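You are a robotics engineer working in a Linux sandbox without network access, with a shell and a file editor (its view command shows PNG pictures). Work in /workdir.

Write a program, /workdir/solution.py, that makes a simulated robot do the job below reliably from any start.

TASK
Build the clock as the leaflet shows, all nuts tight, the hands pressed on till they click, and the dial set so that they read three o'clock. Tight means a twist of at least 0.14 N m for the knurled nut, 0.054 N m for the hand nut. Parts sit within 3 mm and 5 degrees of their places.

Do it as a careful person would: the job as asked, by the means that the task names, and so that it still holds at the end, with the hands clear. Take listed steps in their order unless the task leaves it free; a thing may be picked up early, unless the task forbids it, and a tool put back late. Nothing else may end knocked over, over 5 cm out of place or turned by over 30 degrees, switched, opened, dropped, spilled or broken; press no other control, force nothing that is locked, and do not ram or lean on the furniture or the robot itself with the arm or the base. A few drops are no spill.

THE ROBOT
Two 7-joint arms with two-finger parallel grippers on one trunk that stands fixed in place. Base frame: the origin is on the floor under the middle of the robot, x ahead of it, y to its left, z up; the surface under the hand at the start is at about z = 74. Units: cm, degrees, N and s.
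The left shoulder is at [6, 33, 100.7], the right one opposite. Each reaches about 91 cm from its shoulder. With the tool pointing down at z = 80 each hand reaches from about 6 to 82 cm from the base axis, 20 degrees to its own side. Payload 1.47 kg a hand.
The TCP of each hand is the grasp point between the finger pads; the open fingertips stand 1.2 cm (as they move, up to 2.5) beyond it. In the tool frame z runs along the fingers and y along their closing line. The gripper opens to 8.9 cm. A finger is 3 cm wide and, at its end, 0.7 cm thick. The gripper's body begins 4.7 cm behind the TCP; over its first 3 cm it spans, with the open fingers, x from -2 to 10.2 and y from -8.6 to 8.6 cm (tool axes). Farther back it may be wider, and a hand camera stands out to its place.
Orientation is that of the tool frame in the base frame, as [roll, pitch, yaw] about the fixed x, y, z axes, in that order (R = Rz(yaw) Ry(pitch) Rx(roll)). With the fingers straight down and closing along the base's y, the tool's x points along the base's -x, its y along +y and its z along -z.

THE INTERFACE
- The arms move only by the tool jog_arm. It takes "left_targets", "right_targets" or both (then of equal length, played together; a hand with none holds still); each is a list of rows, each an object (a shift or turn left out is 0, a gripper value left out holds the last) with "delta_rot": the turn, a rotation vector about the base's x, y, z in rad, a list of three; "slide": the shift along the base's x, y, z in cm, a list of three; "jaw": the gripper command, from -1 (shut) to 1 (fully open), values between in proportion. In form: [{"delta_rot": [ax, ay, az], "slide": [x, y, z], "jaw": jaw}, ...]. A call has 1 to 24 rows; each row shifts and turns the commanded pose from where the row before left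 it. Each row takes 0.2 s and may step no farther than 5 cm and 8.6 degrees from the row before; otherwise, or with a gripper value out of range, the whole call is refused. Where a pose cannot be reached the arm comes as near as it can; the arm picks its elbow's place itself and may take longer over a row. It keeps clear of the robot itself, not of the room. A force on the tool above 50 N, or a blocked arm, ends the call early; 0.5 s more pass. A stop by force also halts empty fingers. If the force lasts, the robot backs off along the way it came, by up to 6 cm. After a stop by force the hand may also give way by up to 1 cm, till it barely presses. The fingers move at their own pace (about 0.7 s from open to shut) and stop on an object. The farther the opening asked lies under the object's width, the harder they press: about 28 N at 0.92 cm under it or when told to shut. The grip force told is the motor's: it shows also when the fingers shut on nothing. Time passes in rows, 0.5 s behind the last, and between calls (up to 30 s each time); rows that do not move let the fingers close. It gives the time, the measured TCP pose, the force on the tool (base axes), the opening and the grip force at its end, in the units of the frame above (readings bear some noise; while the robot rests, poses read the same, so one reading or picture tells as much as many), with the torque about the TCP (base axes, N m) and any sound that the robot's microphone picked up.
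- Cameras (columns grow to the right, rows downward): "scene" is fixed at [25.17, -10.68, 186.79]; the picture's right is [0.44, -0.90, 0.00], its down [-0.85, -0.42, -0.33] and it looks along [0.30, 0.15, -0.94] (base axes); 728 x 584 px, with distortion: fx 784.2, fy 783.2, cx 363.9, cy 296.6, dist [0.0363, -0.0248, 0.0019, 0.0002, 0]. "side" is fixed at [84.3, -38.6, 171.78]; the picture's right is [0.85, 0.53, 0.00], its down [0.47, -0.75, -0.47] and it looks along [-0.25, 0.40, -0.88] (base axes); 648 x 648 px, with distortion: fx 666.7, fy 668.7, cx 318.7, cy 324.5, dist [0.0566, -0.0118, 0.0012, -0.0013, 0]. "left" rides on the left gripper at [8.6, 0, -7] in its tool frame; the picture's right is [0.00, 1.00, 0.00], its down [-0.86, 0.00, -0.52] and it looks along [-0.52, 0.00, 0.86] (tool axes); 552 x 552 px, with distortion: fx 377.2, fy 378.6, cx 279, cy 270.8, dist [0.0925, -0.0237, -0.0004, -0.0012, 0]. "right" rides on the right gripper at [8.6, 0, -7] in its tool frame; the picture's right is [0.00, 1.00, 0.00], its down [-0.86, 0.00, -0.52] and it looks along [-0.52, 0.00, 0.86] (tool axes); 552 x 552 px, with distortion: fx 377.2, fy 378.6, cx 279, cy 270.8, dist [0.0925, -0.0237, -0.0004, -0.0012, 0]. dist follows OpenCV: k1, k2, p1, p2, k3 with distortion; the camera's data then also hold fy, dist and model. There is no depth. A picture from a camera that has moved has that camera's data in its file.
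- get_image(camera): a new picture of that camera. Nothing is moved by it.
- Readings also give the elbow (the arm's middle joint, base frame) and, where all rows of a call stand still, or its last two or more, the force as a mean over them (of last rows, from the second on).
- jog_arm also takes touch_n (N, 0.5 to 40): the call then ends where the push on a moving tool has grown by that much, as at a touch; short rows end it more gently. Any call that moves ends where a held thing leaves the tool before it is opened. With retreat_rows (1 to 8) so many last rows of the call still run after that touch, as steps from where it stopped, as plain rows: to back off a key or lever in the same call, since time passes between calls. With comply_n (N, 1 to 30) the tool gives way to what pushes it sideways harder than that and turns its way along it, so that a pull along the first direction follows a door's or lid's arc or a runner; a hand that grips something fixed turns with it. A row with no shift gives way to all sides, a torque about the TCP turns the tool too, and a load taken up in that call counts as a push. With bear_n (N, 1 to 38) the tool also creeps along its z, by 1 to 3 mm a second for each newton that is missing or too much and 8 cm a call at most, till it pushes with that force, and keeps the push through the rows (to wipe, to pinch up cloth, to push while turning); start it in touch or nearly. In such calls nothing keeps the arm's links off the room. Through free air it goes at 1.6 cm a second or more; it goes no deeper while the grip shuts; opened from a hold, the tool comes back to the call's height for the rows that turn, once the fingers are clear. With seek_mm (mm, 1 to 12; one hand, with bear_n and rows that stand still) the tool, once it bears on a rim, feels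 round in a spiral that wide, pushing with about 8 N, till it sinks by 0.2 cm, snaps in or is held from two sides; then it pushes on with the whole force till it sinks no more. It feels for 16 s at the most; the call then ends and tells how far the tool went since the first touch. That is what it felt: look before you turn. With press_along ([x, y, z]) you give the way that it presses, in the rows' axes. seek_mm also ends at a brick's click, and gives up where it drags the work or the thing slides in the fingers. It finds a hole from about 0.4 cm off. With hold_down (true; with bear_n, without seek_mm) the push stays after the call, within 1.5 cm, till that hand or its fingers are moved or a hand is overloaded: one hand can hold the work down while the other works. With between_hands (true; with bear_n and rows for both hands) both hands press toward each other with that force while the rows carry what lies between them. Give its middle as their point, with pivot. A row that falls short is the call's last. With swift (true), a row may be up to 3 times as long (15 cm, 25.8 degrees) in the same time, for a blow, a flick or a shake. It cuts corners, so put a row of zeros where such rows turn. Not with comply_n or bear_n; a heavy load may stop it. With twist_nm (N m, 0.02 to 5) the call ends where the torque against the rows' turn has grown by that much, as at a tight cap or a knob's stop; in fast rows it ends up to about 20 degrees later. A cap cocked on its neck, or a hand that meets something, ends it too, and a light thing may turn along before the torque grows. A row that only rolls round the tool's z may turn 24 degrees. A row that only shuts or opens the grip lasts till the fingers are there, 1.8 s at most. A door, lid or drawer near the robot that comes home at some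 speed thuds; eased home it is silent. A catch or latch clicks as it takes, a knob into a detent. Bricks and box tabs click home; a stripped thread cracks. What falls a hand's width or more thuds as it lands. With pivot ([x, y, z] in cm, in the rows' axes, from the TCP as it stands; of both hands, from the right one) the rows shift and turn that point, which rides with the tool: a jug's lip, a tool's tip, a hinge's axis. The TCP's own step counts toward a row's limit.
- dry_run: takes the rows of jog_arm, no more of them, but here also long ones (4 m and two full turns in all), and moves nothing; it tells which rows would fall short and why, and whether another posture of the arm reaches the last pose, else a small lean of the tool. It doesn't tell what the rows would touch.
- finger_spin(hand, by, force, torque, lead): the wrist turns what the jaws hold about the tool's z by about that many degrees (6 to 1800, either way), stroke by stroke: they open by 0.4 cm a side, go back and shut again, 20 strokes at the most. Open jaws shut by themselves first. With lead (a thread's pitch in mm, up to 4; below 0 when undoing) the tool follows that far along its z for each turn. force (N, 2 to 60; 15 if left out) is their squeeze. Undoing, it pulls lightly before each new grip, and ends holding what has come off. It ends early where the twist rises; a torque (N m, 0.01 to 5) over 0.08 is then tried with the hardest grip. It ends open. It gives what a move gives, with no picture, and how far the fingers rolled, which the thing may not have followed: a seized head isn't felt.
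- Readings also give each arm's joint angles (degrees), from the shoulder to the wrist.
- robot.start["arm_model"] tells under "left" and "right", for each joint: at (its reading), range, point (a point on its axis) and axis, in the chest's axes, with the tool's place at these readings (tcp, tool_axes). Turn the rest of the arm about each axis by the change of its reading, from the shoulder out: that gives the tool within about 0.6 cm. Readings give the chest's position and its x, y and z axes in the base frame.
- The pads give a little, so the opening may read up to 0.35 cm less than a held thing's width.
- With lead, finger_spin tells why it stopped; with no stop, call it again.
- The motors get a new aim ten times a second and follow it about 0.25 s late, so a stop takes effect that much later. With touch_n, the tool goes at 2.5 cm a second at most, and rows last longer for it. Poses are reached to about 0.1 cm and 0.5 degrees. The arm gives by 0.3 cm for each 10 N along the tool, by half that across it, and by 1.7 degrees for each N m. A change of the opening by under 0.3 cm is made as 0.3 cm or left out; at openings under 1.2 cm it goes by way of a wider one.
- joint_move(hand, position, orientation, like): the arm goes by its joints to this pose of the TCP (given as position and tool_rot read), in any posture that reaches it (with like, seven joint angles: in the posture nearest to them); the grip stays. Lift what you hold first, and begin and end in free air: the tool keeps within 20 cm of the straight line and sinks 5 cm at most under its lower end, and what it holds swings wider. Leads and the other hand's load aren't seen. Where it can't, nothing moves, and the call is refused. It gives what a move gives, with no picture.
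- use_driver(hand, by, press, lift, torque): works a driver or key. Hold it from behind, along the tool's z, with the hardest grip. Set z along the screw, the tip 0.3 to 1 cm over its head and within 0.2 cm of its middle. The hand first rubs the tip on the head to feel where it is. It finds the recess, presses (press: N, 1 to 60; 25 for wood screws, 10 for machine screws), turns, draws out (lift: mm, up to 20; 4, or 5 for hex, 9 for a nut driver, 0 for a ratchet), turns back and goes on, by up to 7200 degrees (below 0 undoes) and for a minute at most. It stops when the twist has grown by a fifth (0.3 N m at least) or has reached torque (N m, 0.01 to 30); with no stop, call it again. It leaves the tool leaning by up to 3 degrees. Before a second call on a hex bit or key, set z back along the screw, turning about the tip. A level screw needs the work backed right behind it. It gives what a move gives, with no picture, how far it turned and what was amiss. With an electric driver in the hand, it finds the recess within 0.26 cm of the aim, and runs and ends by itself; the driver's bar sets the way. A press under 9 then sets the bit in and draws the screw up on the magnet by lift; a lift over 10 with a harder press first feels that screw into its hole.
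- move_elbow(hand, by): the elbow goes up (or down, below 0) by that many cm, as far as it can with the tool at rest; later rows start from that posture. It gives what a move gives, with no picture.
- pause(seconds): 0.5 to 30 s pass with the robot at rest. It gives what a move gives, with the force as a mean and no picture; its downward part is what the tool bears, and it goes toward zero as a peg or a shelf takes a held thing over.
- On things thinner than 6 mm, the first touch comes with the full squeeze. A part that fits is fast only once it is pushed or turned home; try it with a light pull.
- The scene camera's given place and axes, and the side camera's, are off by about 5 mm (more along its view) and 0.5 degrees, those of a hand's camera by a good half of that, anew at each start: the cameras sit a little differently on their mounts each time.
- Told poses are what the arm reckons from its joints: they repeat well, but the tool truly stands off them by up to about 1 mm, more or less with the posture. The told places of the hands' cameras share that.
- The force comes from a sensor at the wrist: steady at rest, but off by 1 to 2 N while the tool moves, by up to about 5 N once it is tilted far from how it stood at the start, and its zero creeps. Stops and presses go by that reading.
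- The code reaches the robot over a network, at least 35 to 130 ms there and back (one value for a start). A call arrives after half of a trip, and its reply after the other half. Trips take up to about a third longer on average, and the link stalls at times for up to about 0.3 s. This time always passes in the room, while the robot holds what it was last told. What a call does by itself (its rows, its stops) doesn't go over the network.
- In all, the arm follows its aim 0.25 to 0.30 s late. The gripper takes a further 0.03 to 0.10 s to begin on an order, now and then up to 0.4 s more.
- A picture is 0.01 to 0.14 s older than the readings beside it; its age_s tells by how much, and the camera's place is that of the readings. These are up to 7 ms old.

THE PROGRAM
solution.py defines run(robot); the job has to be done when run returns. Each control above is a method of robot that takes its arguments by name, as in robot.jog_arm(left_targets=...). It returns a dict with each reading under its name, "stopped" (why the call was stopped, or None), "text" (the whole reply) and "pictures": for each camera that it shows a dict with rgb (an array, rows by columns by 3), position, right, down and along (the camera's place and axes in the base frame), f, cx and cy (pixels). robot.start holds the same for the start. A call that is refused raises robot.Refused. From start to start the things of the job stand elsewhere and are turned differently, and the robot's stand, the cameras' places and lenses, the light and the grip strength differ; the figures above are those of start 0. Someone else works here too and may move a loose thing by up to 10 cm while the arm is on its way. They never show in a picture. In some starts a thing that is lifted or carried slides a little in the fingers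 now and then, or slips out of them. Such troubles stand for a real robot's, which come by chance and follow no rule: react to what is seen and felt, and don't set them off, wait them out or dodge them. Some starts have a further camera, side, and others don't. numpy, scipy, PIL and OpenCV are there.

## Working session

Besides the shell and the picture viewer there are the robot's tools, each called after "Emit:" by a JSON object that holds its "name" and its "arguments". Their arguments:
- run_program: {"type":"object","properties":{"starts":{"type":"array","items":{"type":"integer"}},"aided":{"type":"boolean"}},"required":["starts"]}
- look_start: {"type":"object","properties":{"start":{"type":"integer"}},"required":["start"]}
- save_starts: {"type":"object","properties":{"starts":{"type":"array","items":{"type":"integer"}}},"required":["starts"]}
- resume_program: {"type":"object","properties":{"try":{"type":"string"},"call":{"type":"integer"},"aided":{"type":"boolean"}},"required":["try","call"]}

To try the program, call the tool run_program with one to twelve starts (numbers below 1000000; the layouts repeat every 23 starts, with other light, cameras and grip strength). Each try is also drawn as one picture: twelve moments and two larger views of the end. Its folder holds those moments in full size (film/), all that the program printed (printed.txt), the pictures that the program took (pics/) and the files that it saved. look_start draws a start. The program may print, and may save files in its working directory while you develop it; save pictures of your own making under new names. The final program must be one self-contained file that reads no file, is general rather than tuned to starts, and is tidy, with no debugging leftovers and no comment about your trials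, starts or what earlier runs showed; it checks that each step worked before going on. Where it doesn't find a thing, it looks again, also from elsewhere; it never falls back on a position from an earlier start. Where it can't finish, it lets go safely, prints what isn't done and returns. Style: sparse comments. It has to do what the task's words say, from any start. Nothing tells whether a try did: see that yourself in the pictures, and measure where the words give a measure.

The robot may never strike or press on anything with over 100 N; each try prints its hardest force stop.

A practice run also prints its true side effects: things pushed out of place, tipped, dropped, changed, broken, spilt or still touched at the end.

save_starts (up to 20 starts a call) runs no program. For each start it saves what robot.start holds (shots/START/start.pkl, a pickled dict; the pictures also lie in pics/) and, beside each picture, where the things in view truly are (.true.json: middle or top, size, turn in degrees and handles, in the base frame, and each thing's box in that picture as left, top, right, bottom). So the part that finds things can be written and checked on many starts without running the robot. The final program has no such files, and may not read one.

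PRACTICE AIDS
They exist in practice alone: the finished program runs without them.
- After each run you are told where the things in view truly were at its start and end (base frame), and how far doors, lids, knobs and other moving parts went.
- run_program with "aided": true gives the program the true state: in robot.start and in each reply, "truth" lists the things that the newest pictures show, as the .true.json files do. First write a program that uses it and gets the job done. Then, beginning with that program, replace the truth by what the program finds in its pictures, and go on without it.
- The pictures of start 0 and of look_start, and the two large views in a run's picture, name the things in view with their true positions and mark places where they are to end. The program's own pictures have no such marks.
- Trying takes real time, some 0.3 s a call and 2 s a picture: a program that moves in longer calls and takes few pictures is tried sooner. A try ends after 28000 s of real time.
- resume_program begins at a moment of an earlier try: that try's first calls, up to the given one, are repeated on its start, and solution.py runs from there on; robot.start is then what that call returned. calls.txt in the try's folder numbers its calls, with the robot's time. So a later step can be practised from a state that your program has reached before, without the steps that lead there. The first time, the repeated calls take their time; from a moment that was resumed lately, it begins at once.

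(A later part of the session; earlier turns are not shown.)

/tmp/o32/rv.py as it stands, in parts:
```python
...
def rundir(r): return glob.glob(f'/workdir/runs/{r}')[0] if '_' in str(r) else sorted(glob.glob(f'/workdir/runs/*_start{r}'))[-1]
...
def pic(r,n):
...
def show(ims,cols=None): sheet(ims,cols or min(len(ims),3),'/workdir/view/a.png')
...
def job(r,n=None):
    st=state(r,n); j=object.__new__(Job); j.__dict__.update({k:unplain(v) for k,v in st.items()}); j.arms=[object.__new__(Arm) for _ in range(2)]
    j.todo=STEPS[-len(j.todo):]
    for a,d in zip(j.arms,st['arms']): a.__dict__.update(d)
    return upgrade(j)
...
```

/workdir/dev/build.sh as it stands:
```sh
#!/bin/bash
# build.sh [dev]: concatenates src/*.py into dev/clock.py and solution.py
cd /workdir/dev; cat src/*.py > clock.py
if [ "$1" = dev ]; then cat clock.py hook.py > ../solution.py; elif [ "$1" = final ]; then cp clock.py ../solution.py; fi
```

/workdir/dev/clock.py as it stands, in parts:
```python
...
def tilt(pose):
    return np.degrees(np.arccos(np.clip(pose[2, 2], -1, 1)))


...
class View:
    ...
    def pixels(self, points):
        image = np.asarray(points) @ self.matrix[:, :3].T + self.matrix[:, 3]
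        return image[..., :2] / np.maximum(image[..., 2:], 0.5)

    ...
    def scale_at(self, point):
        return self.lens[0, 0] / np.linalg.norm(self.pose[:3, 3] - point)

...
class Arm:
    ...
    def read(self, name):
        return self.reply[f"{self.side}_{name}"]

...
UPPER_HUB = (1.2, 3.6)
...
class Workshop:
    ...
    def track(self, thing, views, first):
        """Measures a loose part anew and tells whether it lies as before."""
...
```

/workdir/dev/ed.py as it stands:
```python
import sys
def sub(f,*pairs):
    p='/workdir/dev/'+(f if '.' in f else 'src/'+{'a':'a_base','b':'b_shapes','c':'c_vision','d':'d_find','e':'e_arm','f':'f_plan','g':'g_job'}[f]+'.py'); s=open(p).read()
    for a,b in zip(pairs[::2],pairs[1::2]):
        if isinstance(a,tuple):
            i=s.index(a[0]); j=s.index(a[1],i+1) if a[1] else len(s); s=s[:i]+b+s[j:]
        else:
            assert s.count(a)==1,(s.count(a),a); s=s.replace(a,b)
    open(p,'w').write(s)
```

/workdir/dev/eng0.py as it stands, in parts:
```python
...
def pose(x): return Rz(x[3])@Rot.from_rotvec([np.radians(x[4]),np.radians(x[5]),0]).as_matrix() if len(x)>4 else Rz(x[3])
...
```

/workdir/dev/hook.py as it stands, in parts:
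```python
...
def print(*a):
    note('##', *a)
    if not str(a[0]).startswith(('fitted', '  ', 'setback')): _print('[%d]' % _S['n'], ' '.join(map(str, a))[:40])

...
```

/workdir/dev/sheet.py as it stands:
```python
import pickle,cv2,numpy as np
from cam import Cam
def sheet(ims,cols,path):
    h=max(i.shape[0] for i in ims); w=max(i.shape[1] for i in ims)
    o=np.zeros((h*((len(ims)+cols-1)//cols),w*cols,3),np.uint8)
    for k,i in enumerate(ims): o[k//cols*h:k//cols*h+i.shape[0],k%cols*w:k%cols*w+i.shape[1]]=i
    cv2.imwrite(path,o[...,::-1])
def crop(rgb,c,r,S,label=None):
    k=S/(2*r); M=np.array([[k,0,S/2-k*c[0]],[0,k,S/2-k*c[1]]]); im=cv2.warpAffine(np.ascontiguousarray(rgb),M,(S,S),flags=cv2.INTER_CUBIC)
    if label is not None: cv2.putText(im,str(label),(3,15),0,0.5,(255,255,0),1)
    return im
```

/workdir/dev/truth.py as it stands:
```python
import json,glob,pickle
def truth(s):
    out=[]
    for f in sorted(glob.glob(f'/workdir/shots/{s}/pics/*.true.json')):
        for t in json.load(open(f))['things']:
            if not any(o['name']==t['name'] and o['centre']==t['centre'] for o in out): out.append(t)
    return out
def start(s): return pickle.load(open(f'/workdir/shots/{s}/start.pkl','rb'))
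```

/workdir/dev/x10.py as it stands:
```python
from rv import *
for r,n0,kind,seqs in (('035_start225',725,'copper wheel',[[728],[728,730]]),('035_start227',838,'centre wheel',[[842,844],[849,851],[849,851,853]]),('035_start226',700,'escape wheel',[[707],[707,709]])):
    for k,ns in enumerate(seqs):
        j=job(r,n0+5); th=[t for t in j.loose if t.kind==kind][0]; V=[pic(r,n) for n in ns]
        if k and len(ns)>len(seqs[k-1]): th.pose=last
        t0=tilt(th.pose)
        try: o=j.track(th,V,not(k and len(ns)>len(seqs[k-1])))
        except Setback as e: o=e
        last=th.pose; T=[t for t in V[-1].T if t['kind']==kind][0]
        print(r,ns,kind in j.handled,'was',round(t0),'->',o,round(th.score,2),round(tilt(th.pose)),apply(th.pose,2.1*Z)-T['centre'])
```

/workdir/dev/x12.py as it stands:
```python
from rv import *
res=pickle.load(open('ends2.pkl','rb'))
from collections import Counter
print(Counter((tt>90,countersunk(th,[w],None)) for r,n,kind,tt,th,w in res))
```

View /workdir/view/a.png

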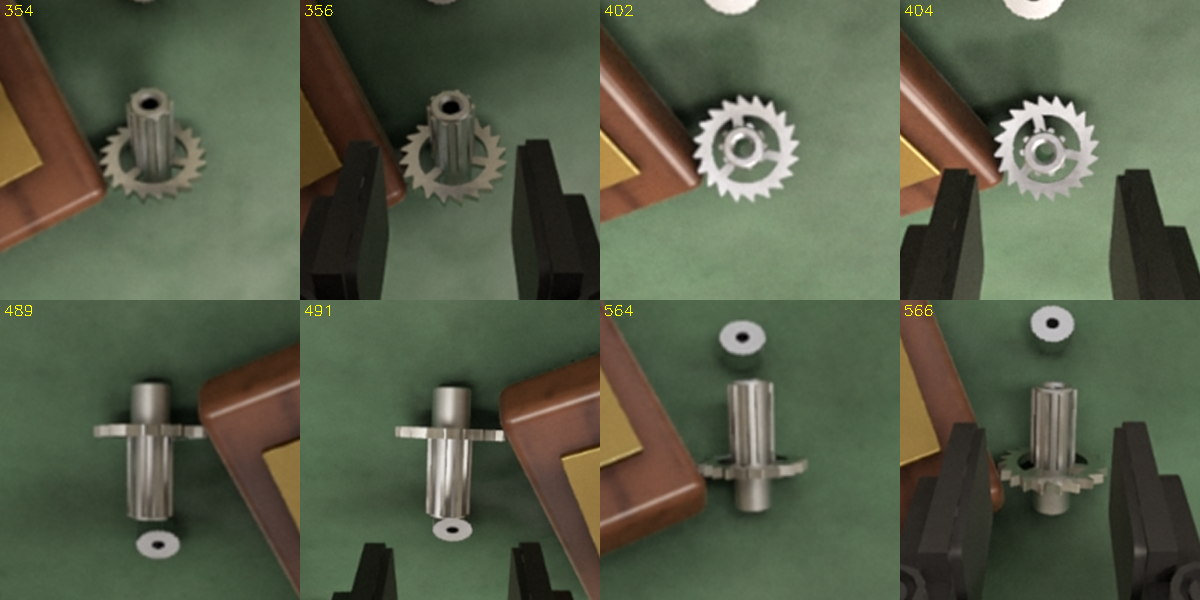

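```bash
cd /workdir/dev; cat > x14.py <<'E'
import re,glob,collections
R=collections.defaultdict(list)
for f in sorted(glob.glob('/workdir/runs/0[23]*_start*/trace.txt')):
    w=kind=None; L=open(f).read().split('\n')
    for i,l in enumerate(L):
        if m:=re.match(r'plan_pick.* w([\d.]+)\+',l): w=float(m[1])
        if m:=re.match(r'track\S+ \w+ s[\d.]+ (.*?) at ',l): kind=m[1]; armed=True
        if "'touch_n': 7" in l and i+1<len(L) and any(x.startswith('track(') for x in L[i-3:i]) and (m:=re.match(r'   \.\d+ \d+s jog_a [lr]1 .* w([\d.]+) J',L[i+1])):
            R[kind,w].append(float(m[1]))
for k,v in sorted(R.items()):
    print(k,len(v),sorted(collections.Counter(round(x,2) if k[1]==1.6 else round(x,1) for x in v).items()))
E
python x14.py
```

```text
Traceback (most recent call last):
  File "/workdir/dev/x14.py", line 10, in <module>
    for k,v in sorted(R.items()):
               ~~~~~~^^^^^^^^^^^
TypeError: '<' not supported between instances of 'float' and 'NoneType'
```

```bash
cd /workdir/dev; sed -i 's/sorted(R.items())/sorted(R.items(),key=str)/' x14.py; python x14.py; grep -n 'width' src/*.py | cut -c1-170
```

```text
('anchor', 0.5) 10 [(0.5, 10)]
('anchor', 1.2) 86 [(0.0, 1), (1.1, 22), (1.2, 63)]
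('anchor', None) 24 [(0.5, 1), (1.1, 2), (1.2, 20), (1.3, 1)]
('barrel', 1.2) 60 [(1.1, 5), (1.2, 55)]
('barrel', 5.4) 8 [(5.3, 5), (5.4, 3)]
('barrel', None) 32 [(0.0, 3), (1.1, 5), (1.2, 23), (5.3, 1)]
('bell', 4.7) 60 [(0.4, 1), (4.6, 9), (4.7, 20), (4.8, 30)]
('bell', None) 20 [(4.6, 2), (4.7, 4), (4.8, 14)]
('centre wheel', 1.2) 56 [(1.1, 5), (1.2, 51)]
('centre wheel', 1.6) 3 [(1.16, 1), (1.21, 1), (1.25, 1)]
('centre wheel', 4.4) 6 [(4.3, 4), (4.4, 2)]
('centre wheel', None) 24 [(1.1, 2), (1.2, 22)]
('chapter ring', 2.6) 52 [(2.2, 1), (2.4, 8), (2.5, 8), (2.6, 35)]
('chapter ring', None) 22 [(0.0, 4), (2.1, 1), (2.4, 6), (2.5, 1), (2.6, 10)]
('copper wheel', 1.2) 66 [(0.0, 2), (1.1, 5), (1.2, 59)]
('copper wheel', 1.6) 1 [(1.19, 1)]
('copper wheel', 3.8) 11 [(3.7, 10), (3.8, 1)]
('copper wheel', None) 23 [(1.1, 4), (1.2, 18), (1.3, 1)]
('escape wheel', 1.2) 55 [(0.0, 1), (1.1, 3), (1.2, 51)]
('escape wheel', 1.6) 7 [(1.15, 5), (1.16, 1), (1.2, 1)]
('escape wheel', 3.2) 9 [(1.1, 2), (1.2, 3), (1.3, 2), (3.5, 2)]
('escape wheel', None) 24 [(1.1, 5), (1.2, 18), (1.3, 1)]
('front plate', 1.4) 45 [(1.3, 38), (1.4, 7)]
('front plate', None) 19 [(1.3, 17), (1.4, 2)]
('hand nut', 1.1) 1 [(1.1, 1)]
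('hand nut', 1.6) 64 [(1.63, 5), (1.64, 5), (1.65, 3), (1.66, 1), (1.67, 19), (1.68, 30), (1.71, 1)]
('hand nut', None) 17 [(1.6, 3), (1.7, 14)]
('hour hand', 1.4) 67 [(1.4, 28), (1.5, 39)]
('hour hand', None) 19 [(1.4, 12), (1.5, 7)]
('knurled nut', 2.2) 190 [(0.0, 1), (2.1, 44), (2.2, 145)]
('knurled nut', None) 61 [(2.1, 12), (2.2, 49)]
('minute hand', 1.4) 67 [(1.4, 34), (1.5, 33)]
('minute hand', None) 21 [(0.0, 1), (1.4, 11), (1.5, 9)]
src/e_arm.py:112:        if self.held and (self.read("opening") < self.held.grip.width / 2 or "left the tool" in str(stopped)):
src/f_plan.py:8:    width: float
src/f_plan.py:18:        return self.width + self.slack
src/f_plan.py:29:# Where a part may be pinched, only to be turned or moved: width, height, distance from the axis, bearing.
src/f_plan.py:79:        finger = shift(aside - side * behind, 0, low) @ aimed(0, pitch) @ shift(side * 1.58, 0, -tip(grip.width))
src/f_plan.py:92:    for width, height, *arm in WAISTS.get(thing.kind, []):
src/f_plan.py:94:        yield pinch(thing, width, [waist @ turn(Z, bearing) for bearing in ((0, 180) if arm else bearings)], cramped)
src/f_plan.py:95:    for width, height, distance in FACES.get(thing.kind, []) if cramped else []:
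src/f_plan.py:96:        yield pinch(thing, width, [turn(Z, bearing) @ shift(distance, 0, height) @ turn(X, side)
src/f_plan.py:100:def pinch(thing, width, lines, cramped):
src/f_plan.py:106:    poses = (approaches[:, None] @ [shift(aside, 0, depth - tip(width)) for aside, depth in pads]).reshape(-1, 4, 4)
src/f_plan.py:110:    free = ~((z < -3.8) | (np.abs(x) < 1.78) & (np.abs(y) > width / 2 + 0.16) & (z < tip(width) + 0.2)).any(1)
src/f_plan.py:111:    return Grip(width, 0, 0.3, slack=0.8 if cramped else 1.5), poses[free], costs[free]
src/f_plan.py:126:    falls = np.maximum(0, feet - lowest_point(tools, swept_boxes(grip.width, grip.opening)) + 0.12)
src/f_plan.py:199:    boxes = np.vstack([finger_boxes(load.grip.width), BODY_BOXES])
src/g_job.py:210:        costs = tool_costs(arm, self.other(arm), tools, beside, swept_boxes(grip.width, grip.width + 0.9), cloud)
src/g_job.py:219:        costs[use] = tool_costs(arm, self.other(arm), tools[use], beside, swept_boxes(grip.width, grip.opening),
src/g_job.py:279:        boxes = swept_boxes(load.grip.width, load.grip.opening)
src/g_job.py:307:        axes = frame(apply(view.tool, (0, 0, tip(load.grip.width) - 0.5)),
src/g_job.py:330:        turned, score = fit(shape, pose, views, spread, grains, view.tool @ shift(z=tip(grip.width) - 0.5))
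src/g_job.py:360:        """Goes in along the tool and shuts the fingers; tells whether something of the right width is between them."""
src/g_job.py:363:        return apart(arm.pose, tool) < 0.45 and abs(arm.grip(0) - grip.width) < 0.4
src/g_job.py:415:        boxes = swept_boxes(load.grip.width, OPEN)
src/g_job.py:443:        hold = shift(*CENTRE_PIN, grip.low + tip(grip.width)) @ aimed(facing + 90 - heading(self.plinth.pose))
src/g_job.py:546:        arm.go(self.goal(step, OVER_PINS) @ hold, opening=grip.width + 1.0)
src/g_job.py:554:        opening, top = GRIPS[step.kind].width + 0.9, self.plinth.pose[2, 3] + OVER_PINS + 3.5
src/g_job.py:564:        self.let_go(arm, GRIPS[step.kind].width + 0.8)
src/g_job.py:589:            arm.go(shift(z=3.5) @ start @ hold, opening=grip.width + 0.9)
src/g_job.py:617:        arm.go(shift(z=3.5) @ tool, opening=GRIPS[step.kind].width + 0.9)
```

```bash
cd /workdir/dev; cat > x15.py <<'E'
import re,glob
for f in sorted(glob.glob('/workdir/runs/0[23]*_start*/trace.txt')):
    w=kind=None; L=open(f).read().split('\n')
    for i,l in enumerate(L):
        if m:=re.match(r'plan_pick.* w([\d.]+)\+',l): w=float(m[1]); pl=l
        if m:=re.match(r'track\S+ \w+ s[\d.]+ (.*?) at ',l): kind=m[1]; tr=l
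        if "'touch_n': 7" in l and any(x.startswith('track(') for x in L[i-3:i]) and (m:=re.match(r'   \.(\d+) \d+s jog_a [lr]1 .* w([\d.]+) J',L[i+1])):
            if kind=='escape wheel' and w==3.2: print(f.split('/')[3],m[1],'read',m[2],'|',pl[15:],'|',tr[12:],'|',L[i+2][:50])
E
python x15.py
```

```text
026_start119 604 read 1.29 | ): cost 14.6 right direct False w3.2+0.8 pitch 40 lean 10 |  True s0.28 escape wheel at [58.82 -5.04 76.66] y-129 t24 | err [-22.19   7.65   3.19] y0.0 true tilt 67 foot 72.4 | ## setback: the fingers missed the escape wheel
026_start119 651 read 3.47 | : cost 25.3 right direct False w3.2+1.5 pitch 90 lean 22 |  True s0.30 escape wheel at [ 79.6  -12.57  74.56] y7 t70 | err [-0.09  0.01 -0.11] y0.0 true tilt 67 foot 72.4 |    .652 pic right
026_start119 747 read 1.21 | : cost 11.8 left direct False w3.2+0.8 pitch 0 lean 0 |  True s0.29 escape wheel at [60.08 -3.96 76.51] y11 t0 | err [14.89  0.64  3.21] y0.0 true tilt 67 foot 72.4 | ## setback: the fingers missed the escape wheel
026_start128 395 read 1.31 | ): cost 15.1 right direct False w3.2+0.8 pitch 40 lean 5 |  True s0.32 escape wheel at [ 64.72 -14.99  77.06] y-43 t30 | err [16.08  6.81  3.08] y0.0 true tilt 97 foot 73.8 | ## setback: the fingers missed the escape wheel
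026_start128 527 read 1.15 | : cost 10.8 right direct False w3.2+0.8 pitch 0 lean 0 |  True s0.30 escape wheel at [ 63.55 -13.26  76.48] y-138 t0 | err [15.44  7.63  2.78] y0.0 true tilt 97 foot 73.8 | ## setback: the fingers missed the escape wheel
026_start128 591 read 1.15 | : cost 12.4 right direct False w3.2+0.8 pitch 0 lean 0 |  True s0.30 escape wheel at [ 63.57 -13.24  76.49] y-101 t0 | err [15.47  7.66  2.79] y0.0 true tilt 97 foot 73.8 | ## setback: the fingers missed the escape wheel
026_start132 479 read 1.16 | : cost 8.8 right direct False w3.2+0.8 pitch 0 lean 0 |  True s0.30 escape wheel at [58.54 -5.97 76.74] y-91 t0 | err [16.24 14.73  3.44] y0.0 true tilt 67 foot 72.4 | ## setback: the fingers missed the escape wheel
026_start132 526 read 1.22 | : cost 12.4 left direct False w3.2+0.8 pitch -30 lean 3 |  True s0.28 escape wheel at [ 40.62 -21.99  74.56] y-145 t70 | err [-0.04 -0.2  -0.1 ] y0.0 true tilt 67 foot 72.4 |    .527 pic right
035_start226 664 read 3.48 | : cost 14.3 left direct False w3.2+1.5 pitch -150 lean 19 |  True s0.47 escape wheel at [ 35.17 -17.    77.21] y-59 t131 | err [0.11 0.13 0.04] y0.0 true tilt 131 foot 72.7 |    .665 pic left
```

```bash
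cd /workdir/dev; python - <<'E'
from ed import sub
sub('f','''[(4.4, 1.8), (1.55, 0.6), UPPER_HUB]''','''[(4.4, 1.8), (1.2, 0.6), UPPER_HUB]''',
 '''[(3.76, 2.25), (1.55, 0.8), UPPER_HUB]''','''[(3.76, 2.25), (1.2, 0.8), UPPER_HUB]''',
 '''[(3.16, 2.77), (1.55, 1.0), UPPER_HUB]''','''[(3.48, 2.77), (1.2, 1.0), UPPER_HUB]''')
E
./build.sh; grep -n -v '^   \.' ../runs/036_start230/trace.txt | awk '/RECOVER copper/{f=1} /SABOTAGE centre/{f=0} f{print}' | grep -v -E 'plinth|board|plate|ring at|barrel|centre w|escape|nut at|hand at|bell|anchor at' | cut -c1-170; echo;  grep -n -v '^   \.' ../runs/036_start229/trace.txt | awk '/RECOVER barrel/{f=1} f{print}' | grep -v -E 'plinth|board|plate|ring at|copper|centre w|escape|nut at|hand at|bell|anchor at' | cut -c1-170
```

```text
304:=== RECOVER copper wheel [59, 125, 125, 125] call 203
305:plan_pick(0.2s): cost 2.6 right direct True w1.2+1.5 pitch 0 lean 0
309:track(0.1s): False s0.63 copper wheel at [42.12 18.13 78.2 ] y4 t180
310:plan_pick(2.8s): cost 31.5 right direct False w3.8+1.5 pitch 150 lean 30
318:track(0.8s): False s0.39 copper wheel at [42.   18.17 74.  ] y4 t0
319:plan_pick(0.2s): cost 2.4 right direct True w1.2+1.5 pitch 0 lean 0
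327:track(0.2s): False s0.63 copper wheel at [42.14 18.08 78.2 ] y7 t180
328:plan_pick(2.8s): cost 31.5 right direct False w3.8+1.5 pitch 150 lean 30
336:track(0.9s): False s0.40 copper wheel at [42.01 18.21 74.  ] y3 t0
337:## setback the copper wheel does not lie still
368:survey(12.5s): 
373:   s0.71 copper wheel at [42.15 17.87 74.  ] y0 t0 | err [-1.85  4.77  0.  ] y0.0 true tilt 0 foot 74.0
385:plan_pick(0.2s): cost 2.6 right direct True w1.2+1.5 pitch 0 lean 0
389:track(0.1s): False s0.63 copper wheel at [42.11 18.12 78.2 ] y90 t180
390:plan_pick(2.7s): cost 31.5 right direct False w3.8+1.5 pitch 150 lean 30
398:## setback the copper wheel is not where it was seen
429:survey(19.8s): 
445:   s0.64 copper wheel at [35.74 21.86 76.93] y-93 t126 | err [-0.02 -0.25  0.01] y0.0 true tilt 125 foot 73.0
446:plan_pick(0.3s): cost 25.7 left direct False w3.8+1.5 pitch 100 lean 26
453:track(0.8s): True s0.43 copper wheel at [35.76 21.96 76.93] y-93 t126 | err [ 0.   -0.15  0.01] y0.0 true tilt 125 foot 73.0
456:track(0.1s): True s0.40 copper wheel at [35.76 21.97 76.93] y-93 t126 | err [ 0.   -0.13  0.01] y0.0 true tilt 125 foot 73.0
497:survey(13.1s): 
513:   s0.63 copper wheel at [37.05 -4.31 74.51] y-104 t59 | err [0.04 0.04 0.  ] y0.0 true tilt 59 foot 72.9
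514:plan_pick(0.3s): cost 5.2 right direct True w1.2+1.5 pitch 10 lean 54
518:track(0.1s): True s0.68 copper wheel at [36.93 -4.44 74.51] y-104 t59 | err [-0.1  -0.07  0.  ] y0.0 true tilt 59 foot 72.9
521:track(0.1s): True s0.70 copper wheel at [36.88 -4.36 74.51] y-104 t59 | err [-0.13 -0.01  0.  ] y0.0 true tilt 59 foot 72.9
527:## READY 58
539:

589:=== RECOVER barrel [119, 119, 180] call 396
590:plan_pick(2.0s): cost 29.8 left direct False w5.4+1.5 pitch 130 lean 43
597:track(0.8s): True s0.29 barrel at [36.93  0.89 78.24] y-122 t170 | err [-0.24  0.12  0.07] y0.0 true tilt 180 foot 74.0
600:## setback the barrel is not where it was seen
631:survey(23.1s): 
647:   s0.63 barrel at [36.79  0.9  78.24] y153 t173 | err [-0.08 -0.07  0.06] y0.0 true tilt 180 foot 74.0
648:plan_pick(2.0s): cost 30.5 left direct False w5.4+1.5 pitch 140 lean 37
655:track(0.9s): True s0.37 barrel at [36.47  0.81 78.2 ] y-148 t180 | err [-0.33  0.11  0.  ] y0.0 true tilt 180 foot 74.0
658:track(0.1s): True s0.31 barrel at [36.46  0.81 78.2 ] y-176 t180 | err [-0.34  0.1   0.  ] y0.0 true tilt 180 foot 74.0
664:low_path: None
701:survey(12.1s): 
706:   s0.79 barrel at [ 34.95 -14.49  74.  ] y0 t0 | err [0.25 0.01 0.  ] y0.0 true tilt 0 foot 74.0
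718:plan_pick(0.2s): cost 2.1 left direct True w1.2+1.5 pitch 10 lean 10
722:track(0.1s): True s0.69 barrel at [ 34.64 -14.43  74.  ] y0 t0 | err [-0.06  0.07  0.  ] y0.0 true tilt 0 foot 74.0
725:track(0.0s): True s0.67 barrel at [ 34.63 -14.43  74.  ] y0 t0 | err [-0.07  0.07  0.  ] y0.0 true tilt 0 foot 74.0
730:gauge(0.0s): s0.51 inhand [-0.43 -0.02  5.41] lean 10.0 barrel at [ 34.67 -14.39  74.03] y0 t0 | err [-0.02  0.11  0.03] y0.0 true tilt 1 foot 74.0
732:## READY 1
```

```bash
cd /workdir/dev; sed -n '304,337p;385,399p' ../runs/036_start230/trace.txt | cut -c1-150; cat > x16.py <<'E'
from rv import *
import re
r='036_start230'; L=open(rundir(r)+'/trace.txt').read().split('\n'); ims=[]
ns=[int(m[1]) for l in L[303:337]+L[384:398] if (m:=re.match(r'   \.(\d+) pic',l))]
for n in ns:
    v=pic(r,n); c=np.array([42.1,18.1,76.1])
    print(n,[(t['kind'],t['centre'],t['tilt']) for t in v.T if 'wheel' in t['kind']])
    ims.append(crop(v.rgb,v.pixels(c),v.scale_at(c)*6,240,str(n)))
show(ims,5)
E
OMP_NUM_THREADS=1 python x16.py
```

```text
=== RECOVER copper wheel [59, 125, 125, 125] call 203
plan_pick(0.2s): cost 2.6 right direct True w1.2+1.5 pitch 0 lean 0
   .204 356s joint r0  p[42.25 17.76 96.98] F[-0.2 -0.2  0.1] w8.90 J[53, 31, 2, 74, -1, 75, -5]  
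   .205 359s jog_a r6  p[42.12 17.86 90.25] F[ 0.  -0.2  0.4] w8.90 J[53, 33, 2, 82, -1, 65, -5]  
   .206 pic right
track(0.1s): False s0.63 copper wheel at [42.12 18.13 78.2 ] y4 t180
plan_pick(2.8s): cost 31.5 right direct False w3.8+1.5 pitch 150 lean 30
   .207 364s jog_a r6  p[42.16 17.84 97.03] F[-0.2 -0.3  0.3] w8.90 J[53, 31, 2, 74, -1, 75, -4]  
   .208 366s joint r0  p[34.74 15.04 97.01] F[0.1 0.  0. ] w8.90 J[67, 15, 3, 102, -34, 64, -80]  
   .209 368s jog_a r9  p[36.72 18.07 84.14] F[-0.3 -0.3  0.1] w8.90 J[68, 31, 0, 100, -39, 52, -72]  
   .210 372s jog_a r17  p[36.73 18.15 84.19] F[ 0.  -0.3  0.2] w8.90 J[79, 31, -14, 101, -31, 49, 13]  
   .211 pic right
   .212 376s jog_a r17  p[36.67 17.92 84.13] F[-0.2 -0.2  0.3] w8.90 J[67, 30, 2, 101, -40, 52, -71]  
   .213 pic right
track(0.8s): False s0.39 copper wheel at [42.   18.17 74.  ] y4 t0
plan_pick(0.2s): cost 2.4 right direct True w1.2+1.5 pitch 0 lean 0
   .214 380s jog_a r9  p[34.84 14.92 97.03] F[-0.1 -0.3  0. ] w8.90 J[65, 14, 5, 103, -35, 64, -79]  
   .215 383s joint r0  p[41.96 18.17 96.96] F[ 0.  -0.2  0.3] w8.90 J[55, 32, 0, 73, 0, 75, 6]  
   .216 385s jog_a r6  p[41.98 18.17 90.3 ] F[-0.1 -0.3  0.5] w8.90 J[54, 34, 1, 81, 0, 65, 6]  
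   .217 389s jog_a r17  p[42.   18.18 90.21] F[-0.2 -0.2  0.4] w8.90 J[65, 34, -14, 81, 8, 66, 91]  
   .218 pic right
   .219 393s jog_a r17  p[42.06 18.06 90.4 ] F[ 0.1 -0.5  0.3] w8.90 J[54, 34, 1, 81, -1, 66, 6]  
   .220 pic right
track(0.2s): False s0.63 copper wheel at [42.14 18.08 78.2 ] y7 t180
plan_pick(2.8s): cost 31.5 right direct False w3.8+1.5 pitch 150 lean 30
   .221 398s jog_a r6  p[42.03 18.07 96.99] F[ 0.  -0.2  0.3] w8.90 J[54, 32, 1, 73, -1, 76, 6]  
   .222 400s joint r0  p[34.81 14.97 97.01] F[0.  0.1 0.3] w8.90 J[64, 14, 6, 103, -35, 64, -80]  
   .223 403s jog_a r9  p[36.73 17.96 84.11] F[-0.4 -0.4  0.2] w8.90 J[67, 30, 1, 101, -40, 52, -72]  
   .224 407s jog_a r17  p[36.69 18.08 84.15] F[-0.2 -0.3  0.2] w8.90 J[79, 31, -13, 101, -31, 49, 13]  
   .225 pic right
   .226 411s jog_a r17  p[36.69 17.83 84.17] F[-0.5 -0.3  0.1] w8.90 J[66, 30, 2, 101, -40, 52, -72]  
   .227 pic right
track(0.9s): False s0.40 copper wheel at [42.01 18.21 74.  ] y3 t0
## setback the copper wheel does not lie still
plan_pick(0.2s): cost 2.6 right direct True w1.2+1.5 pitch 0 lean 0
   .258 459s joint r0  p[42.23 17.82 96.99] F[-0.1 -0.3  0.3] w8.90 J[53, 31, 2, 74, -1, 75, -5]  
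   .259 462s jog_a r6  p[42.13 17.85 90.23] F[ 0.1 -0.3  0.4] w8.90 J[53, 33, 2, 82, -2, 65, -4]  
   .260 pic right
track(0.1s): False s0.63 copper wheel at [42.11 18.12 78.2 ] y90 t180
plan_pick(2.7s): cost 31.5 right direct False w3.8+1.5 pitch 150 lean 30
   .261 466s jog_a r6  p[42.11 17.86 97.05] F[-0.1 -0.3  0.4] w8.90 J[53, 31, 3, 74, -2, 75, -4]  
   .262 469s joint r0  p[36.12 14.17 96.97] F[-0.2 -0.3  0. ] w8.90 J[66, 17, 3, 99, -33, 68, -76]  
   .263 471s jog_a r10  p[39.34 19.2  81.13] F[-0.2 -0.3  0.2] w8.90 J[67, 39, 0, 91, -37, 55, -69]  
   .264 475s jog_a r17  p[39.32 19.21 81.22] F[-0.2 -0.2  0. ] w8.90 J[77, 40, -14, 92, -27, 52, 16]  
   .265 pic right
   .266 480s jog_a r17  p[39.36 19.11 81.08] F[-0.1 -0.3  0.1] w8.90 J[66, 39, 0, 91, -38, 55, -68]  
   .267 pic right
## setback the copper wheel is not where it was seen
   .268 481s jog_a r1  p[39.34 19.13 81.1 ] F[ 0.  -0.3  0.2] w8.90 J[66, 39, 0, 91, -38, 55, -68]  
206 []
211 []
213 []
218 []
220 []
225 []
227 []
260 []
265 [('copper wheel', [35.7, 20.4, 75.7], 125), ('escape wheel', [64.1, 29.0, 76.1], 0)]
267 [('copper wheel', [35.7, 20.4, 75.7], 125), ('escape wheel', [64.1, 29.0, 76.1], 0)]
```

View /workdir/view/a.png

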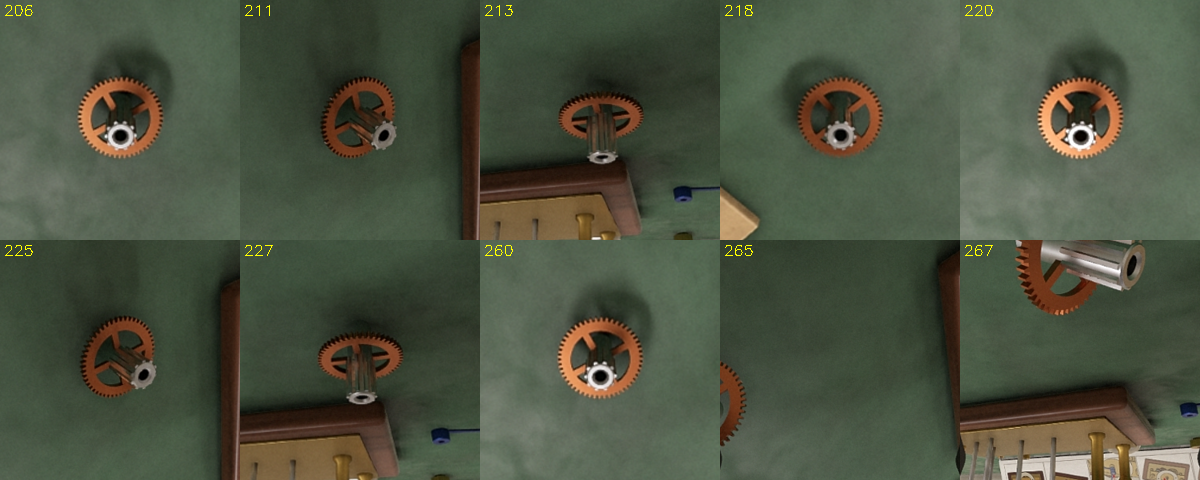

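```bash
cd /workdir/dev; python - <<'E'
from ed import sub
sub('d','if eye[2] > 0.67 * np.linalg.norm(eye) and score > 0.5:','if eye[2] > 0.78 * np.linalg.norm(eye) and score > 0.5:')
E
./build.sh; OMP_NUM_THREADS=1 python x10.py; OMP_NUM_THREADS=1 python x12.py; cat > x17.py <<'E'
from rv import *
r='036_start230'; j=job(r,203); th=[t for t in j.loose if t.kind=='copper wheel'][0]
for ns in ([206],[211,213],[218,220],[225,227]):
    V=[pic(r,n) for n in ns]; t0=tilt(th.pose); o=j.track(th,V,True)
    D=[v.pose[:3,3]-(42.1,18.1,78.2) for v in V]
    print(ns,[round(np.degrees(np.arccos(d[2]/np.linalg.norm(d)))) for d in D],'was',round(t0),'->',o,round(th.score,2),round(tilt(th.pose)))
E
OMP_NUM_THREADS=1 python x17.py
```

```text
035_start225 [728] True was 0 -> False 0.54 180 [0.22 0.15 0.  ]
035_start225 [728, 730] True was 180 -> True 0.5 180 [0.2  0.15 0.  ]
035_start227 [842, 844] True was 180 -> True 0.47 180 [ 0.23 -0.06  0.  ]
035_start227 [849, 851] True was 180 -> True 0.57 180 [ 0.2  -0.07  0.  ]
035_start227 [849, 851, 853] True was 180 -> True 0.51 180 [ 0.21 -0.06  0.  ]
035_start226 [707] True was 180 -> True 0.56 180 [0.06 0.1  0.  ]
035_start226 [707, 709] True was 180 -> True 0.51 180 [0.03 0.14 0.  ]
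Counter({(False, np.False_): 536, (False, None): 6, (True, np.True_): 4, (True, None): 3})
[206] [24] was 0 -> False 0.63 180
[211, 213] [44, 65] was 180 -> True 0.44 180
[218, 220] [23, 24] was 180 -> True 0.63 180
[225, 227] [44, 64] was 180 -> True 0.45 180
```

```bash
cd /workdir/dev; echo '{"nospin": true, "drop": 0.4, "seed": 5}' > cfg.json; ./build.sh dev
```

```text
(no output)
```

Emit:
{"name": "run_program", "arguments": {"starts": [231,232,233,234,235,236], "aided": true}}

```text
start 231: the program ran to its end; ended at 1291 s after 755 calls; force stops 0; side effects: none; picture: runs/037_start231/film.png
truly, at the start (base frame, cm): clock plinth middle [62.6, 3.5, 79.7], turned -90.0 degrees; spring barrel middle [64.7, 53.2, 76.1], turned -164.0 degrees; centre wheel middle [48.7, 11.7, 76.1], turned 92.0 degrees; copper wheel middle [76.8, 35.7, 76.1], turned -27.0 degrees; escape wheel middle [76.2, 12.9, 76.1], turned -38.0 degrees; clock anchor middle [50.4, -11.9, 76.1], turned 93.0 degrees; front plate middle [52.5, -42.1, 74.8], turned 143.0 degrees; chapter ring middle [68.5, -29.6, 75.5], turned -109.0 degrees; clock bell middle [44.2, 38.4, 75.4], turned -144.0 degrees; knurled nut middle [48.3, -3.5, 74.6], turned 8.0 degrees; knurled nut middle [78.3, -41.4, 74.6], turned 34.0 degrees; hour hand middle [76.3, 22.0, 74.5], turned -157.0 degrees; minute hand middle [46.3, 39.1, 74.5], turned -115.0 degrees; hand nut middle [75.8, -0.7, 74.5], turned 96.0 degrees; knurled nut middle [54.8, -38.1, 74.6], turned 64.0 degrees; plate rest middle [55.1, -23.5, 74.7], turned -90.0 degrees
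truly, at the end (base frame, cm): clock plinth middle [62.5, 3.6, 79.7], turned -90.0 degrees; centre wheel middle [61.0, 3.6, 78.6], turned 14.0 degrees; copper wheel middle [59.0, 1.3, 78.6], turned -157.0 degrees; escape wheel middle [60.1, -1.2, 78.6], turned -88.0 degrees; clock anchor middle [62.6, -1.1, 78.6], turned -90.0 degrees; front plate middle [61.0, 3.6, 81.6], turned 90.0 degrees; chapter ring middle [61.0, 3.7, 82.1], turned -91.0 degrees; clock bell middle [67.0, 12.5, 79.5], turned 137.0 degrees; knurled nut middle [61.0, 11.4, 82.4], turned -11.0 degrees; knurled nut middle [67.0, 12.4, 81.6], turned 51.0 degrees; hour hand middle [61.0, 2.0, 83.0], turned -91.0 degrees; minute hand middle [63.4, 3.5, 84.0], turned -90.0 degrees; hand nut middle [61.0, 3.6, 85.6], turned 113.0 degrees; knurled nut middle [61.1, -4.2, 82.4], turned 144.0 degrees; wheel board middle [61.1, 31.0, 75.2], turned -90.0 degrees; plate rest middle [54.8, -23.5, 74.7], turned -88.0 degrees
truly, parts that move: casket lid turns from 0 (shut) to 100 (open) degrees: -0 at the start, -0 to -0 on the way, -0 at the end
[755] the clock is built
calls 755 pics 211 sim 1291s cpu 169s mem 342MB

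start 232: the program ran to its end; ended at 2244 s after 1300 calls; force stops 0; side effects: none; picture: runs/037_start232/film.png
truly, at the start (base frame, cm): clock plinth middle [57.6, 3.5, 79.7], turned -90.0 degrees; spring barrel middle [68.9, 21.3, 76.1], turned -95.0 degrees; centre wheel middle [70.4, 43.7, 76.1], turned 28.0 degrees; copper wheel middle [42.9, -6.9, 76.1], turned -16.0 degrees; escape wheel middle [73.0, 36.4, 76.1], turned -153.0 degrees; clock anchor middle [66.9, 34.7, 76.1], turned -113.0 degrees; front plate middle [42.7, -38.4, 75.6], turned 116.0 degrees; chapter ring middle [68.4, -28.2, 75.5], turned -120.0 degrees; clock bell middle [39.2, 8.8, 74.9], turned -12.0 degrees; knurled nut middle [69.7, -5.3, 74.6], turned -21.0 degrees; knurled nut middle [42.5, 3.2, 74.6], turned 161.0 degrees; hour hand middle [45.9, 10.0, 74.5], turned -75.0 degrees; minute hand middle [39.7, 42.6, 74.5], turned 8.0 degrees; hand nut middle [65.1, -12.8, 74.5], turned -142.0 degrees; knurled nut middle [34.2, -10.5, 74.6], turned 5.0 degrees; plate rest middle [47.5, -28.1, 74.7], turned -104.0 degrees
truly, at the end (base frame, cm): clock plinth middle [57.3, 3.3, 79.7], turned -91.0 degrees; spring barrel middle [55.8, 6.8, 78.6], turned -127.0 degrees; centre wheel middle [55.8, 3.3, 78.6], turned 118.0 degrees; copper wheel middle [53.8, 1.1, 78.6], turned 34.0 degrees; escape wheel middle [54.8, -1.4, 78.6], turned 116.0 degrees; clock anchor middle [57.2, -1.4, 78.6], turned -91.0 degrees; front plate middle [55.7, 3.3, 81.6], turned 89.0 degrees; chapter ring middle [55.7, 3.3, 82.1], turned -90.0 degrees; clock bell middle [61.9, 12.1, 79.5], turned -133.0 degrees; knurled nut middle [55.8, 11.1, 82.4], turned -115.0 degrees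; knurled nut middle [55.7, -4.5, 82.4], turned 149.0 degrees; hour hand middle [55.8, 1.7, 83.0], turned -90.0 degrees; minute hand middle [58.2, 3.3, 84.0], turned -90.0 degrees; hand nut middle [55.8, 3.3, 85.6], turned -180.0 degrees; knurled nut middle [61.9, 12.0, 81.6], turned 39.0 degrees; plate rest middle [47.6, -28.1, 74.7], turned -104.0 degrees
truly, parts that move: casket lid turns from 0 (shut) to 100 (open) degrees: -0 at the start, -0 to -0 on the way, -0 at the end
[1299] the clock is built
calls 1299 pics 409 sim 2244s cpu 343s mem 343MB

start 233: the program ran to its end; ended at 1366 s after 874 calls; force stops 0; side effects: none; picture: runs/037_start233/film.png
truly, at the start (base frame, cm): clock plinth middle [62.1, -2.7, 79.7], turned -90.0 degrees; spring barrel middle [72.6, 42.7, 76.1], turned -170.0 degrees; centre wheel middle [73.7, 2.9, 76.1], turned 92.0 degrees; copper wheel middle [64.9, 45.7, 76.1], turned -84.0 degrees; escape wheel middle [80.1, 36.8, 76.1], turned -137.0 degrees; clock anchor middle [63.8, 32.7, 77.1], turned 100.0 degrees; front plate middle [70.1, -38.3, 75.7], turned -8.0 degrees; chapter ring middle [69.1, -27.1, 75.5], turned -84.0 degrees; clock bell middle [45.5, 19.8, 74.9], turned -69.0 degrees; knurled nut middle [74.7, 18.0, 74.6], turned 81.0 degrees; hour hand middle [73.8, 28.4, 74.5], turned -17.0 degrees; minute hand middle [78.3, 23.9, 74.5], turned 88.0 degrees; hand nut middle [45.4, 1.5, 74.5], turned 169.0 degrees; knurled nut middle [45.7, -33.3, 74.6], turned 83.0 degrees; wheel board middle [61.1, 26.0, 75.2], turned -90.0 degrees; plate rest middle [55.9, -30.3, 74.7], turned -70.0 degrees
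truly, at the end (base frame, cm): clock plinth middle [62.1, -2.7, 79.7], turned -90.0 degrees; spring barrel middle [60.6, 0.8, 78.6], turned 114.0 degrees; centre wheel middle [60.6, -2.7, 78.6], turned 120.0 degrees; copper wheel middle [58.6, -4.9, 78.6], turned -41.0 degrees; escape wheel middle [59.8, -7.4, 78.6], turned 145.0 degrees; clock anchor middle [62.2, -7.4, 78.6], turned -90.0 degrees; front plate middle [60.6, -2.6, 81.6], turned 91.0 degrees; chapter ring middle [60.7, -2.7, 82.1], turned -89.0 degrees; clock bell middle [66.6, 6.2, 79.5], turned 142.0 degrees; knurled nut middle [60.7, -10.5, 82.4], turned 151.0 degrees; knurled nut middle [66.6, 6.1, 81.6], turned 72.0 degrees; hour hand middle [60.6, -4.3, 83.0], turned -91.0 degrees; minute hand middle [63.0, -2.7, 84.0], turned -89.0 degrees; hand nut middle [60.6, -2.7, 85.6], turned -168.0 degrees; knurled nut middle [60.6, 5.1, 82.4], turned -26.0 degrees; plate rest middle [55.9, -30.3, 74.7], turned -70.0 degrees
truly, parts that move: casket lid turns from 0 (shut) to 100 (open) degrees: -0 at the start, -0 to -0 on the way, -0 at the end
[874] the clock is built
calls 874 pics 254 sim 1366s cpu 142s mem 338MB

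start 234: the program ran to its end; ended at 1448 s after 915 calls; force stops 0; side effects: none; picture: runs/037_start234/film.png
truly, at the start (base frame, cm): clock plinth middle [63.7, -2.5, 79.7], turned -95.0 degrees; spring barrel middle [54.0, 39.4, 76.6], turned 108.0 degrees; centre wheel middle [74.7, 18.3, 76.1], turned -175.0 degrees; copper wheel middle [47.6, 0.4, 76.1], turned -84.0 degrees; escape wheel middle [74.9, 32.4, 76.1], turned -9.0 degrees; clock anchor middle [62.0, 16.2, 77.1], turned -121.0 degrees; front plate middle [67.2, -50.9, 74.8], turned 73.0 degrees; chapter ring middle [68.3, -26.5, 75.5], turned -113.0 degrees; clock bell middle [50.3, 9.5, 74.9], turned 22.0 degrees; knurled nut middle [65.3, 48.0, 74.6], turned 176.0 degrees; knurled nut middle [52.1, -15.2, 74.6], turned -124.0 degrees; hour hand middle [80.5, 28.2, 74.5], turned -121.0 degrees; minute hand middle [36.3, 10.9, 74.5], turned 154.0 degrees; hand nut middle [77.2, -15.6, 74.5], turned -103.0 degrees; knurled nut middle [63.7, -43.7, 74.6], turned -143.0 degrees; plate rest middle [55.1, -28.5, 74.7], turned -90.0 degrees
truly, at the end (base frame, cm): clock plinth middle [63.5, -2.6, 79.7], turned -95.0 degrees; spring barrel middle [62.3, 1.0, 78.6], turned -27.0 degrees; centre wheel middle [62.0, -2.5, 78.6], turned 108.0 degrees; copper wheel middle [59.8, -4.4, 78.6], turned -153.0 degrees; escape wheel middle [60.7, -7.0, 78.6], turned -68.0 degrees; clock anchor middle [63.1, -7.2, 78.6], turned -95.0 degrees; front plate middle [62.0, -2.5, 81.6], turned 84.0 degrees; chapter ring middle [62.0, -2.4, 82.1], turned -96.0 degrees; clock bell middle [68.7, 5.8, 79.5], turned -73.0 degrees; knurled nut middle [68.7, 5.8, 81.6], turned 130.0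 degrees; knurled nut middle [61.3, -10.2, 82.4], turned -39.0 degrees; hour hand middle [61.8, -4.0, 83.0], turned -95.0 degrees; minute hand middle [64.4, -2.7, 84.0], turned -96.0 degrees; hand nut middle [62.0, -2.4, 85.6], turned -173.0 degrees; knurled nut middle [62.7, 5.3, 82.4], turned 143.0 degrees; plate rest middle [55.1, -28.5, 74.7], turned -90.0 degrees
truly, parts that move: casket lid turns from 0 (shut) to 100 (open) degrees: -0 at the start, -0 to -0 on the way, -0 at the end
[915] the clock is built
calls 915 pics 273 sim 1448s cpu 151s mem 338MB

start 235: the program ran to its end; ended at 1373 s after 854 calls; force stops 0; side effects: none; picture: runs/037_start235/film.png
truly, at the start (base frame, cm): clock plinth middle [62.6, 8.5, 79.7], turned -90.0 degrees; spring barrel middle [68.2, 50.8, 76.1], turned 61.0 degrees; centre wheel middle [91.4, 36.0, 76.1], turned -140.0 degrees; copper wheel middle [54.0, 42.9, 77.1], turned -130.0 degrees; escape wheel middle [72.1, 30.9, 76.1], turned 31.0 degrees; clock anchor middle [47.2, 12.3, 76.1], turned -23.0 degrees; front plate middle [68.3, -37.1, 74.8], turned -39.0 degrees; chapter ring middle [71.2, -19.1, 75.5], turned -98.0 degrees; clock bell middle [76.1, 42.3, 74.9], turned 166.0 degrees; knurled nut middle [72.0, 36.5, 74.6], turned -25.0 degrees; knurled nut middle [62.2, -9.3, 74.6], turned 149.0 degrees; hour hand middle [79.5, 34.7, 74.5], turned 125.0 degrees; minute hand middle [78.5, 15.4, 74.5], turned -94.0 degrees; hand nut middle [75.2, 25.5, 74.5], turned -125.0 degrees; knurled nut middle [45.2, 0.6, 74.6], turned 62.0 degrees; wheel board middle [58.6, 34.4, 75.2], turned -98.0 degrees
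truly, at the end (base frame, cm): clock plinth middle [62.3, 8.5, 79.7], turned -91.0 degrees; spring barrel middle [60.9, 12.0, 78.6], turned -40.0 degrees; centre wheel middle [60.9, 8.5, 78.6], turned 146.0 degrees; copper wheel middle [58.8, 6.4, 78.6], turned -66.0 degrees; escape wheel middle [59.9, 3.9, 78.6], turned 33.0 degrees; clock anchor middle [62.3, 3.9, 78.6], turned -91.0 degrees; front plate middle [60.9, 8.6, 81.6], turned 89.0 degrees; chapter ring middle [60.9, 8.6, 82.1], turned -91.0 degrees; clock bell middle [67.0, 17.2, 79.5], turned 146.0 degrees; knurled nut middle [60.7, 0.7, 82.4], turned 41.0 degrees; knurled nut middle [66.9, 17.3, 81.6], turned 169.0 degrees; hour hand middle [60.8, 7.0, 83.0], turned -92.0 degrees; minute hand middle [63.2, 8.5, 84.0], turned -90.0 degrees; hand nut middle [60.8, 8.5, 85.6], turned -107.0 degrees; knurled nut middle [60.9, 16.3, 82.4], turned 23.0 degrees; wheel board middle [58.6, 34.4, 75.2], turned -98.0 degrees
truly, parts that move: casket lid turns from 0 (shut) to 100 (open) degrees: -0 at the start, -0 to -0 on the way, -0 at the end
[854] the clock is built
calls 854 pics 258 sim 1373s cpu 164s mem 388MB

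start 236: the program ran to its end; ended at 1355 s after 797 calls; force stops 0; side effects: none; picture: runs/037_start236/film.png
truly, at the start (base frame, cm): clock plinth middle [46.3, 6.6, 79.7], turned -80.0 degrees; spring barrel middle [63.8, 57.9, 76.1], turned 1.0 degrees; centre wheel middle [60.9, 5.8, 76.1], turned -2.0 degrees; copper wheel middle [73.6, 30.3, 76.1], turned -9.0 degrees; escape wheel middle [43.2, 28.3, 76.1], turned -79.0 degrees; clock anchor middle [38.5, 39.2, 76.1], turned 94.0 degrees; front plate middle [50.4, -30.8, 75.8], turned 135.0 degrees; chapter ring middle [62.6, -20.5, 75.5], turned -91.0 degrees; clock bell middle [70.0, 10.9, 74.9], turned 100.0 degrees; knurled nut middle [72.4, 18.6, 74.6], turned -35.0 degrees; knurled nut middle [60.7, -9.5, 74.6], turned -91.0 degrees; hour hand middle [78.9, 44.3, 74.5], turned -143.0 degrees; minute hand middle [79.5, 37.4, 74.5], turned 152.0 degrees; hand nut middle [73.2, -19.1, 74.5], turned -50.0 degrees; knurled nut middle [60.7, -1.2, 74.6], turned 92.0 degrees; plate rest middle [41.9, -23.6, 74.7], turned -70.0 degrees
truly, at the end (base frame, cm): clock plinth middle [46.0, 6.7, 79.7], turned -79.0 degrees; spring barrel middle [43.8, 9.8, 78.6], turned 137.0 degrees; centre wheel middle [44.5, 6.4, 78.6], turned -71.0 degrees; copper wheel middle [42.9, 3.9, 78.6], turned 43.0 degrees; escape wheel middle [44.5, 1.6, 78.6], turned 45.0 degrees; clock anchor middle [47.0, 2.1, 78.6], turned -79.0 degrees; front plate middle [44.5, 6.4, 81.6], turned -79.0 degrees; chapter ring middle [44.6, 6.3, 82.1], turned -79.0 degrees; clock bell middle [48.8, 16.2, 79.5], turned 21.0 degrees; knurled nut middle [46.0, -1.2, 82.4], turned 114.0 degrees; knurled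 nut middle [48.7, 16.2, 81.6], turned 180.0 degrees; hour hand middle [44.8, 4.9, 83.0], turned -79.0 degrees; minute hand middle [46.9, 6.9, 84.0], turned -79.0 degrees; hand nut middle [44.5, 6.4, 85.6], turned -36.0 degrees; knurled nut middle [43.0, 14.1, 82.4], turned 39.0 degrees; wheel board middle [56.1, 36.0, 75.2], turned -90.0 degrees
truly, parts that move: casket lid turns from 0 (shut) to 100 (open) degrees: -0 at the start, -0 to -0 on the way, -0 at the end
[797] the clock is built
calls 797 pics 232 sim 1355s cpu 147s mem 336MB
```

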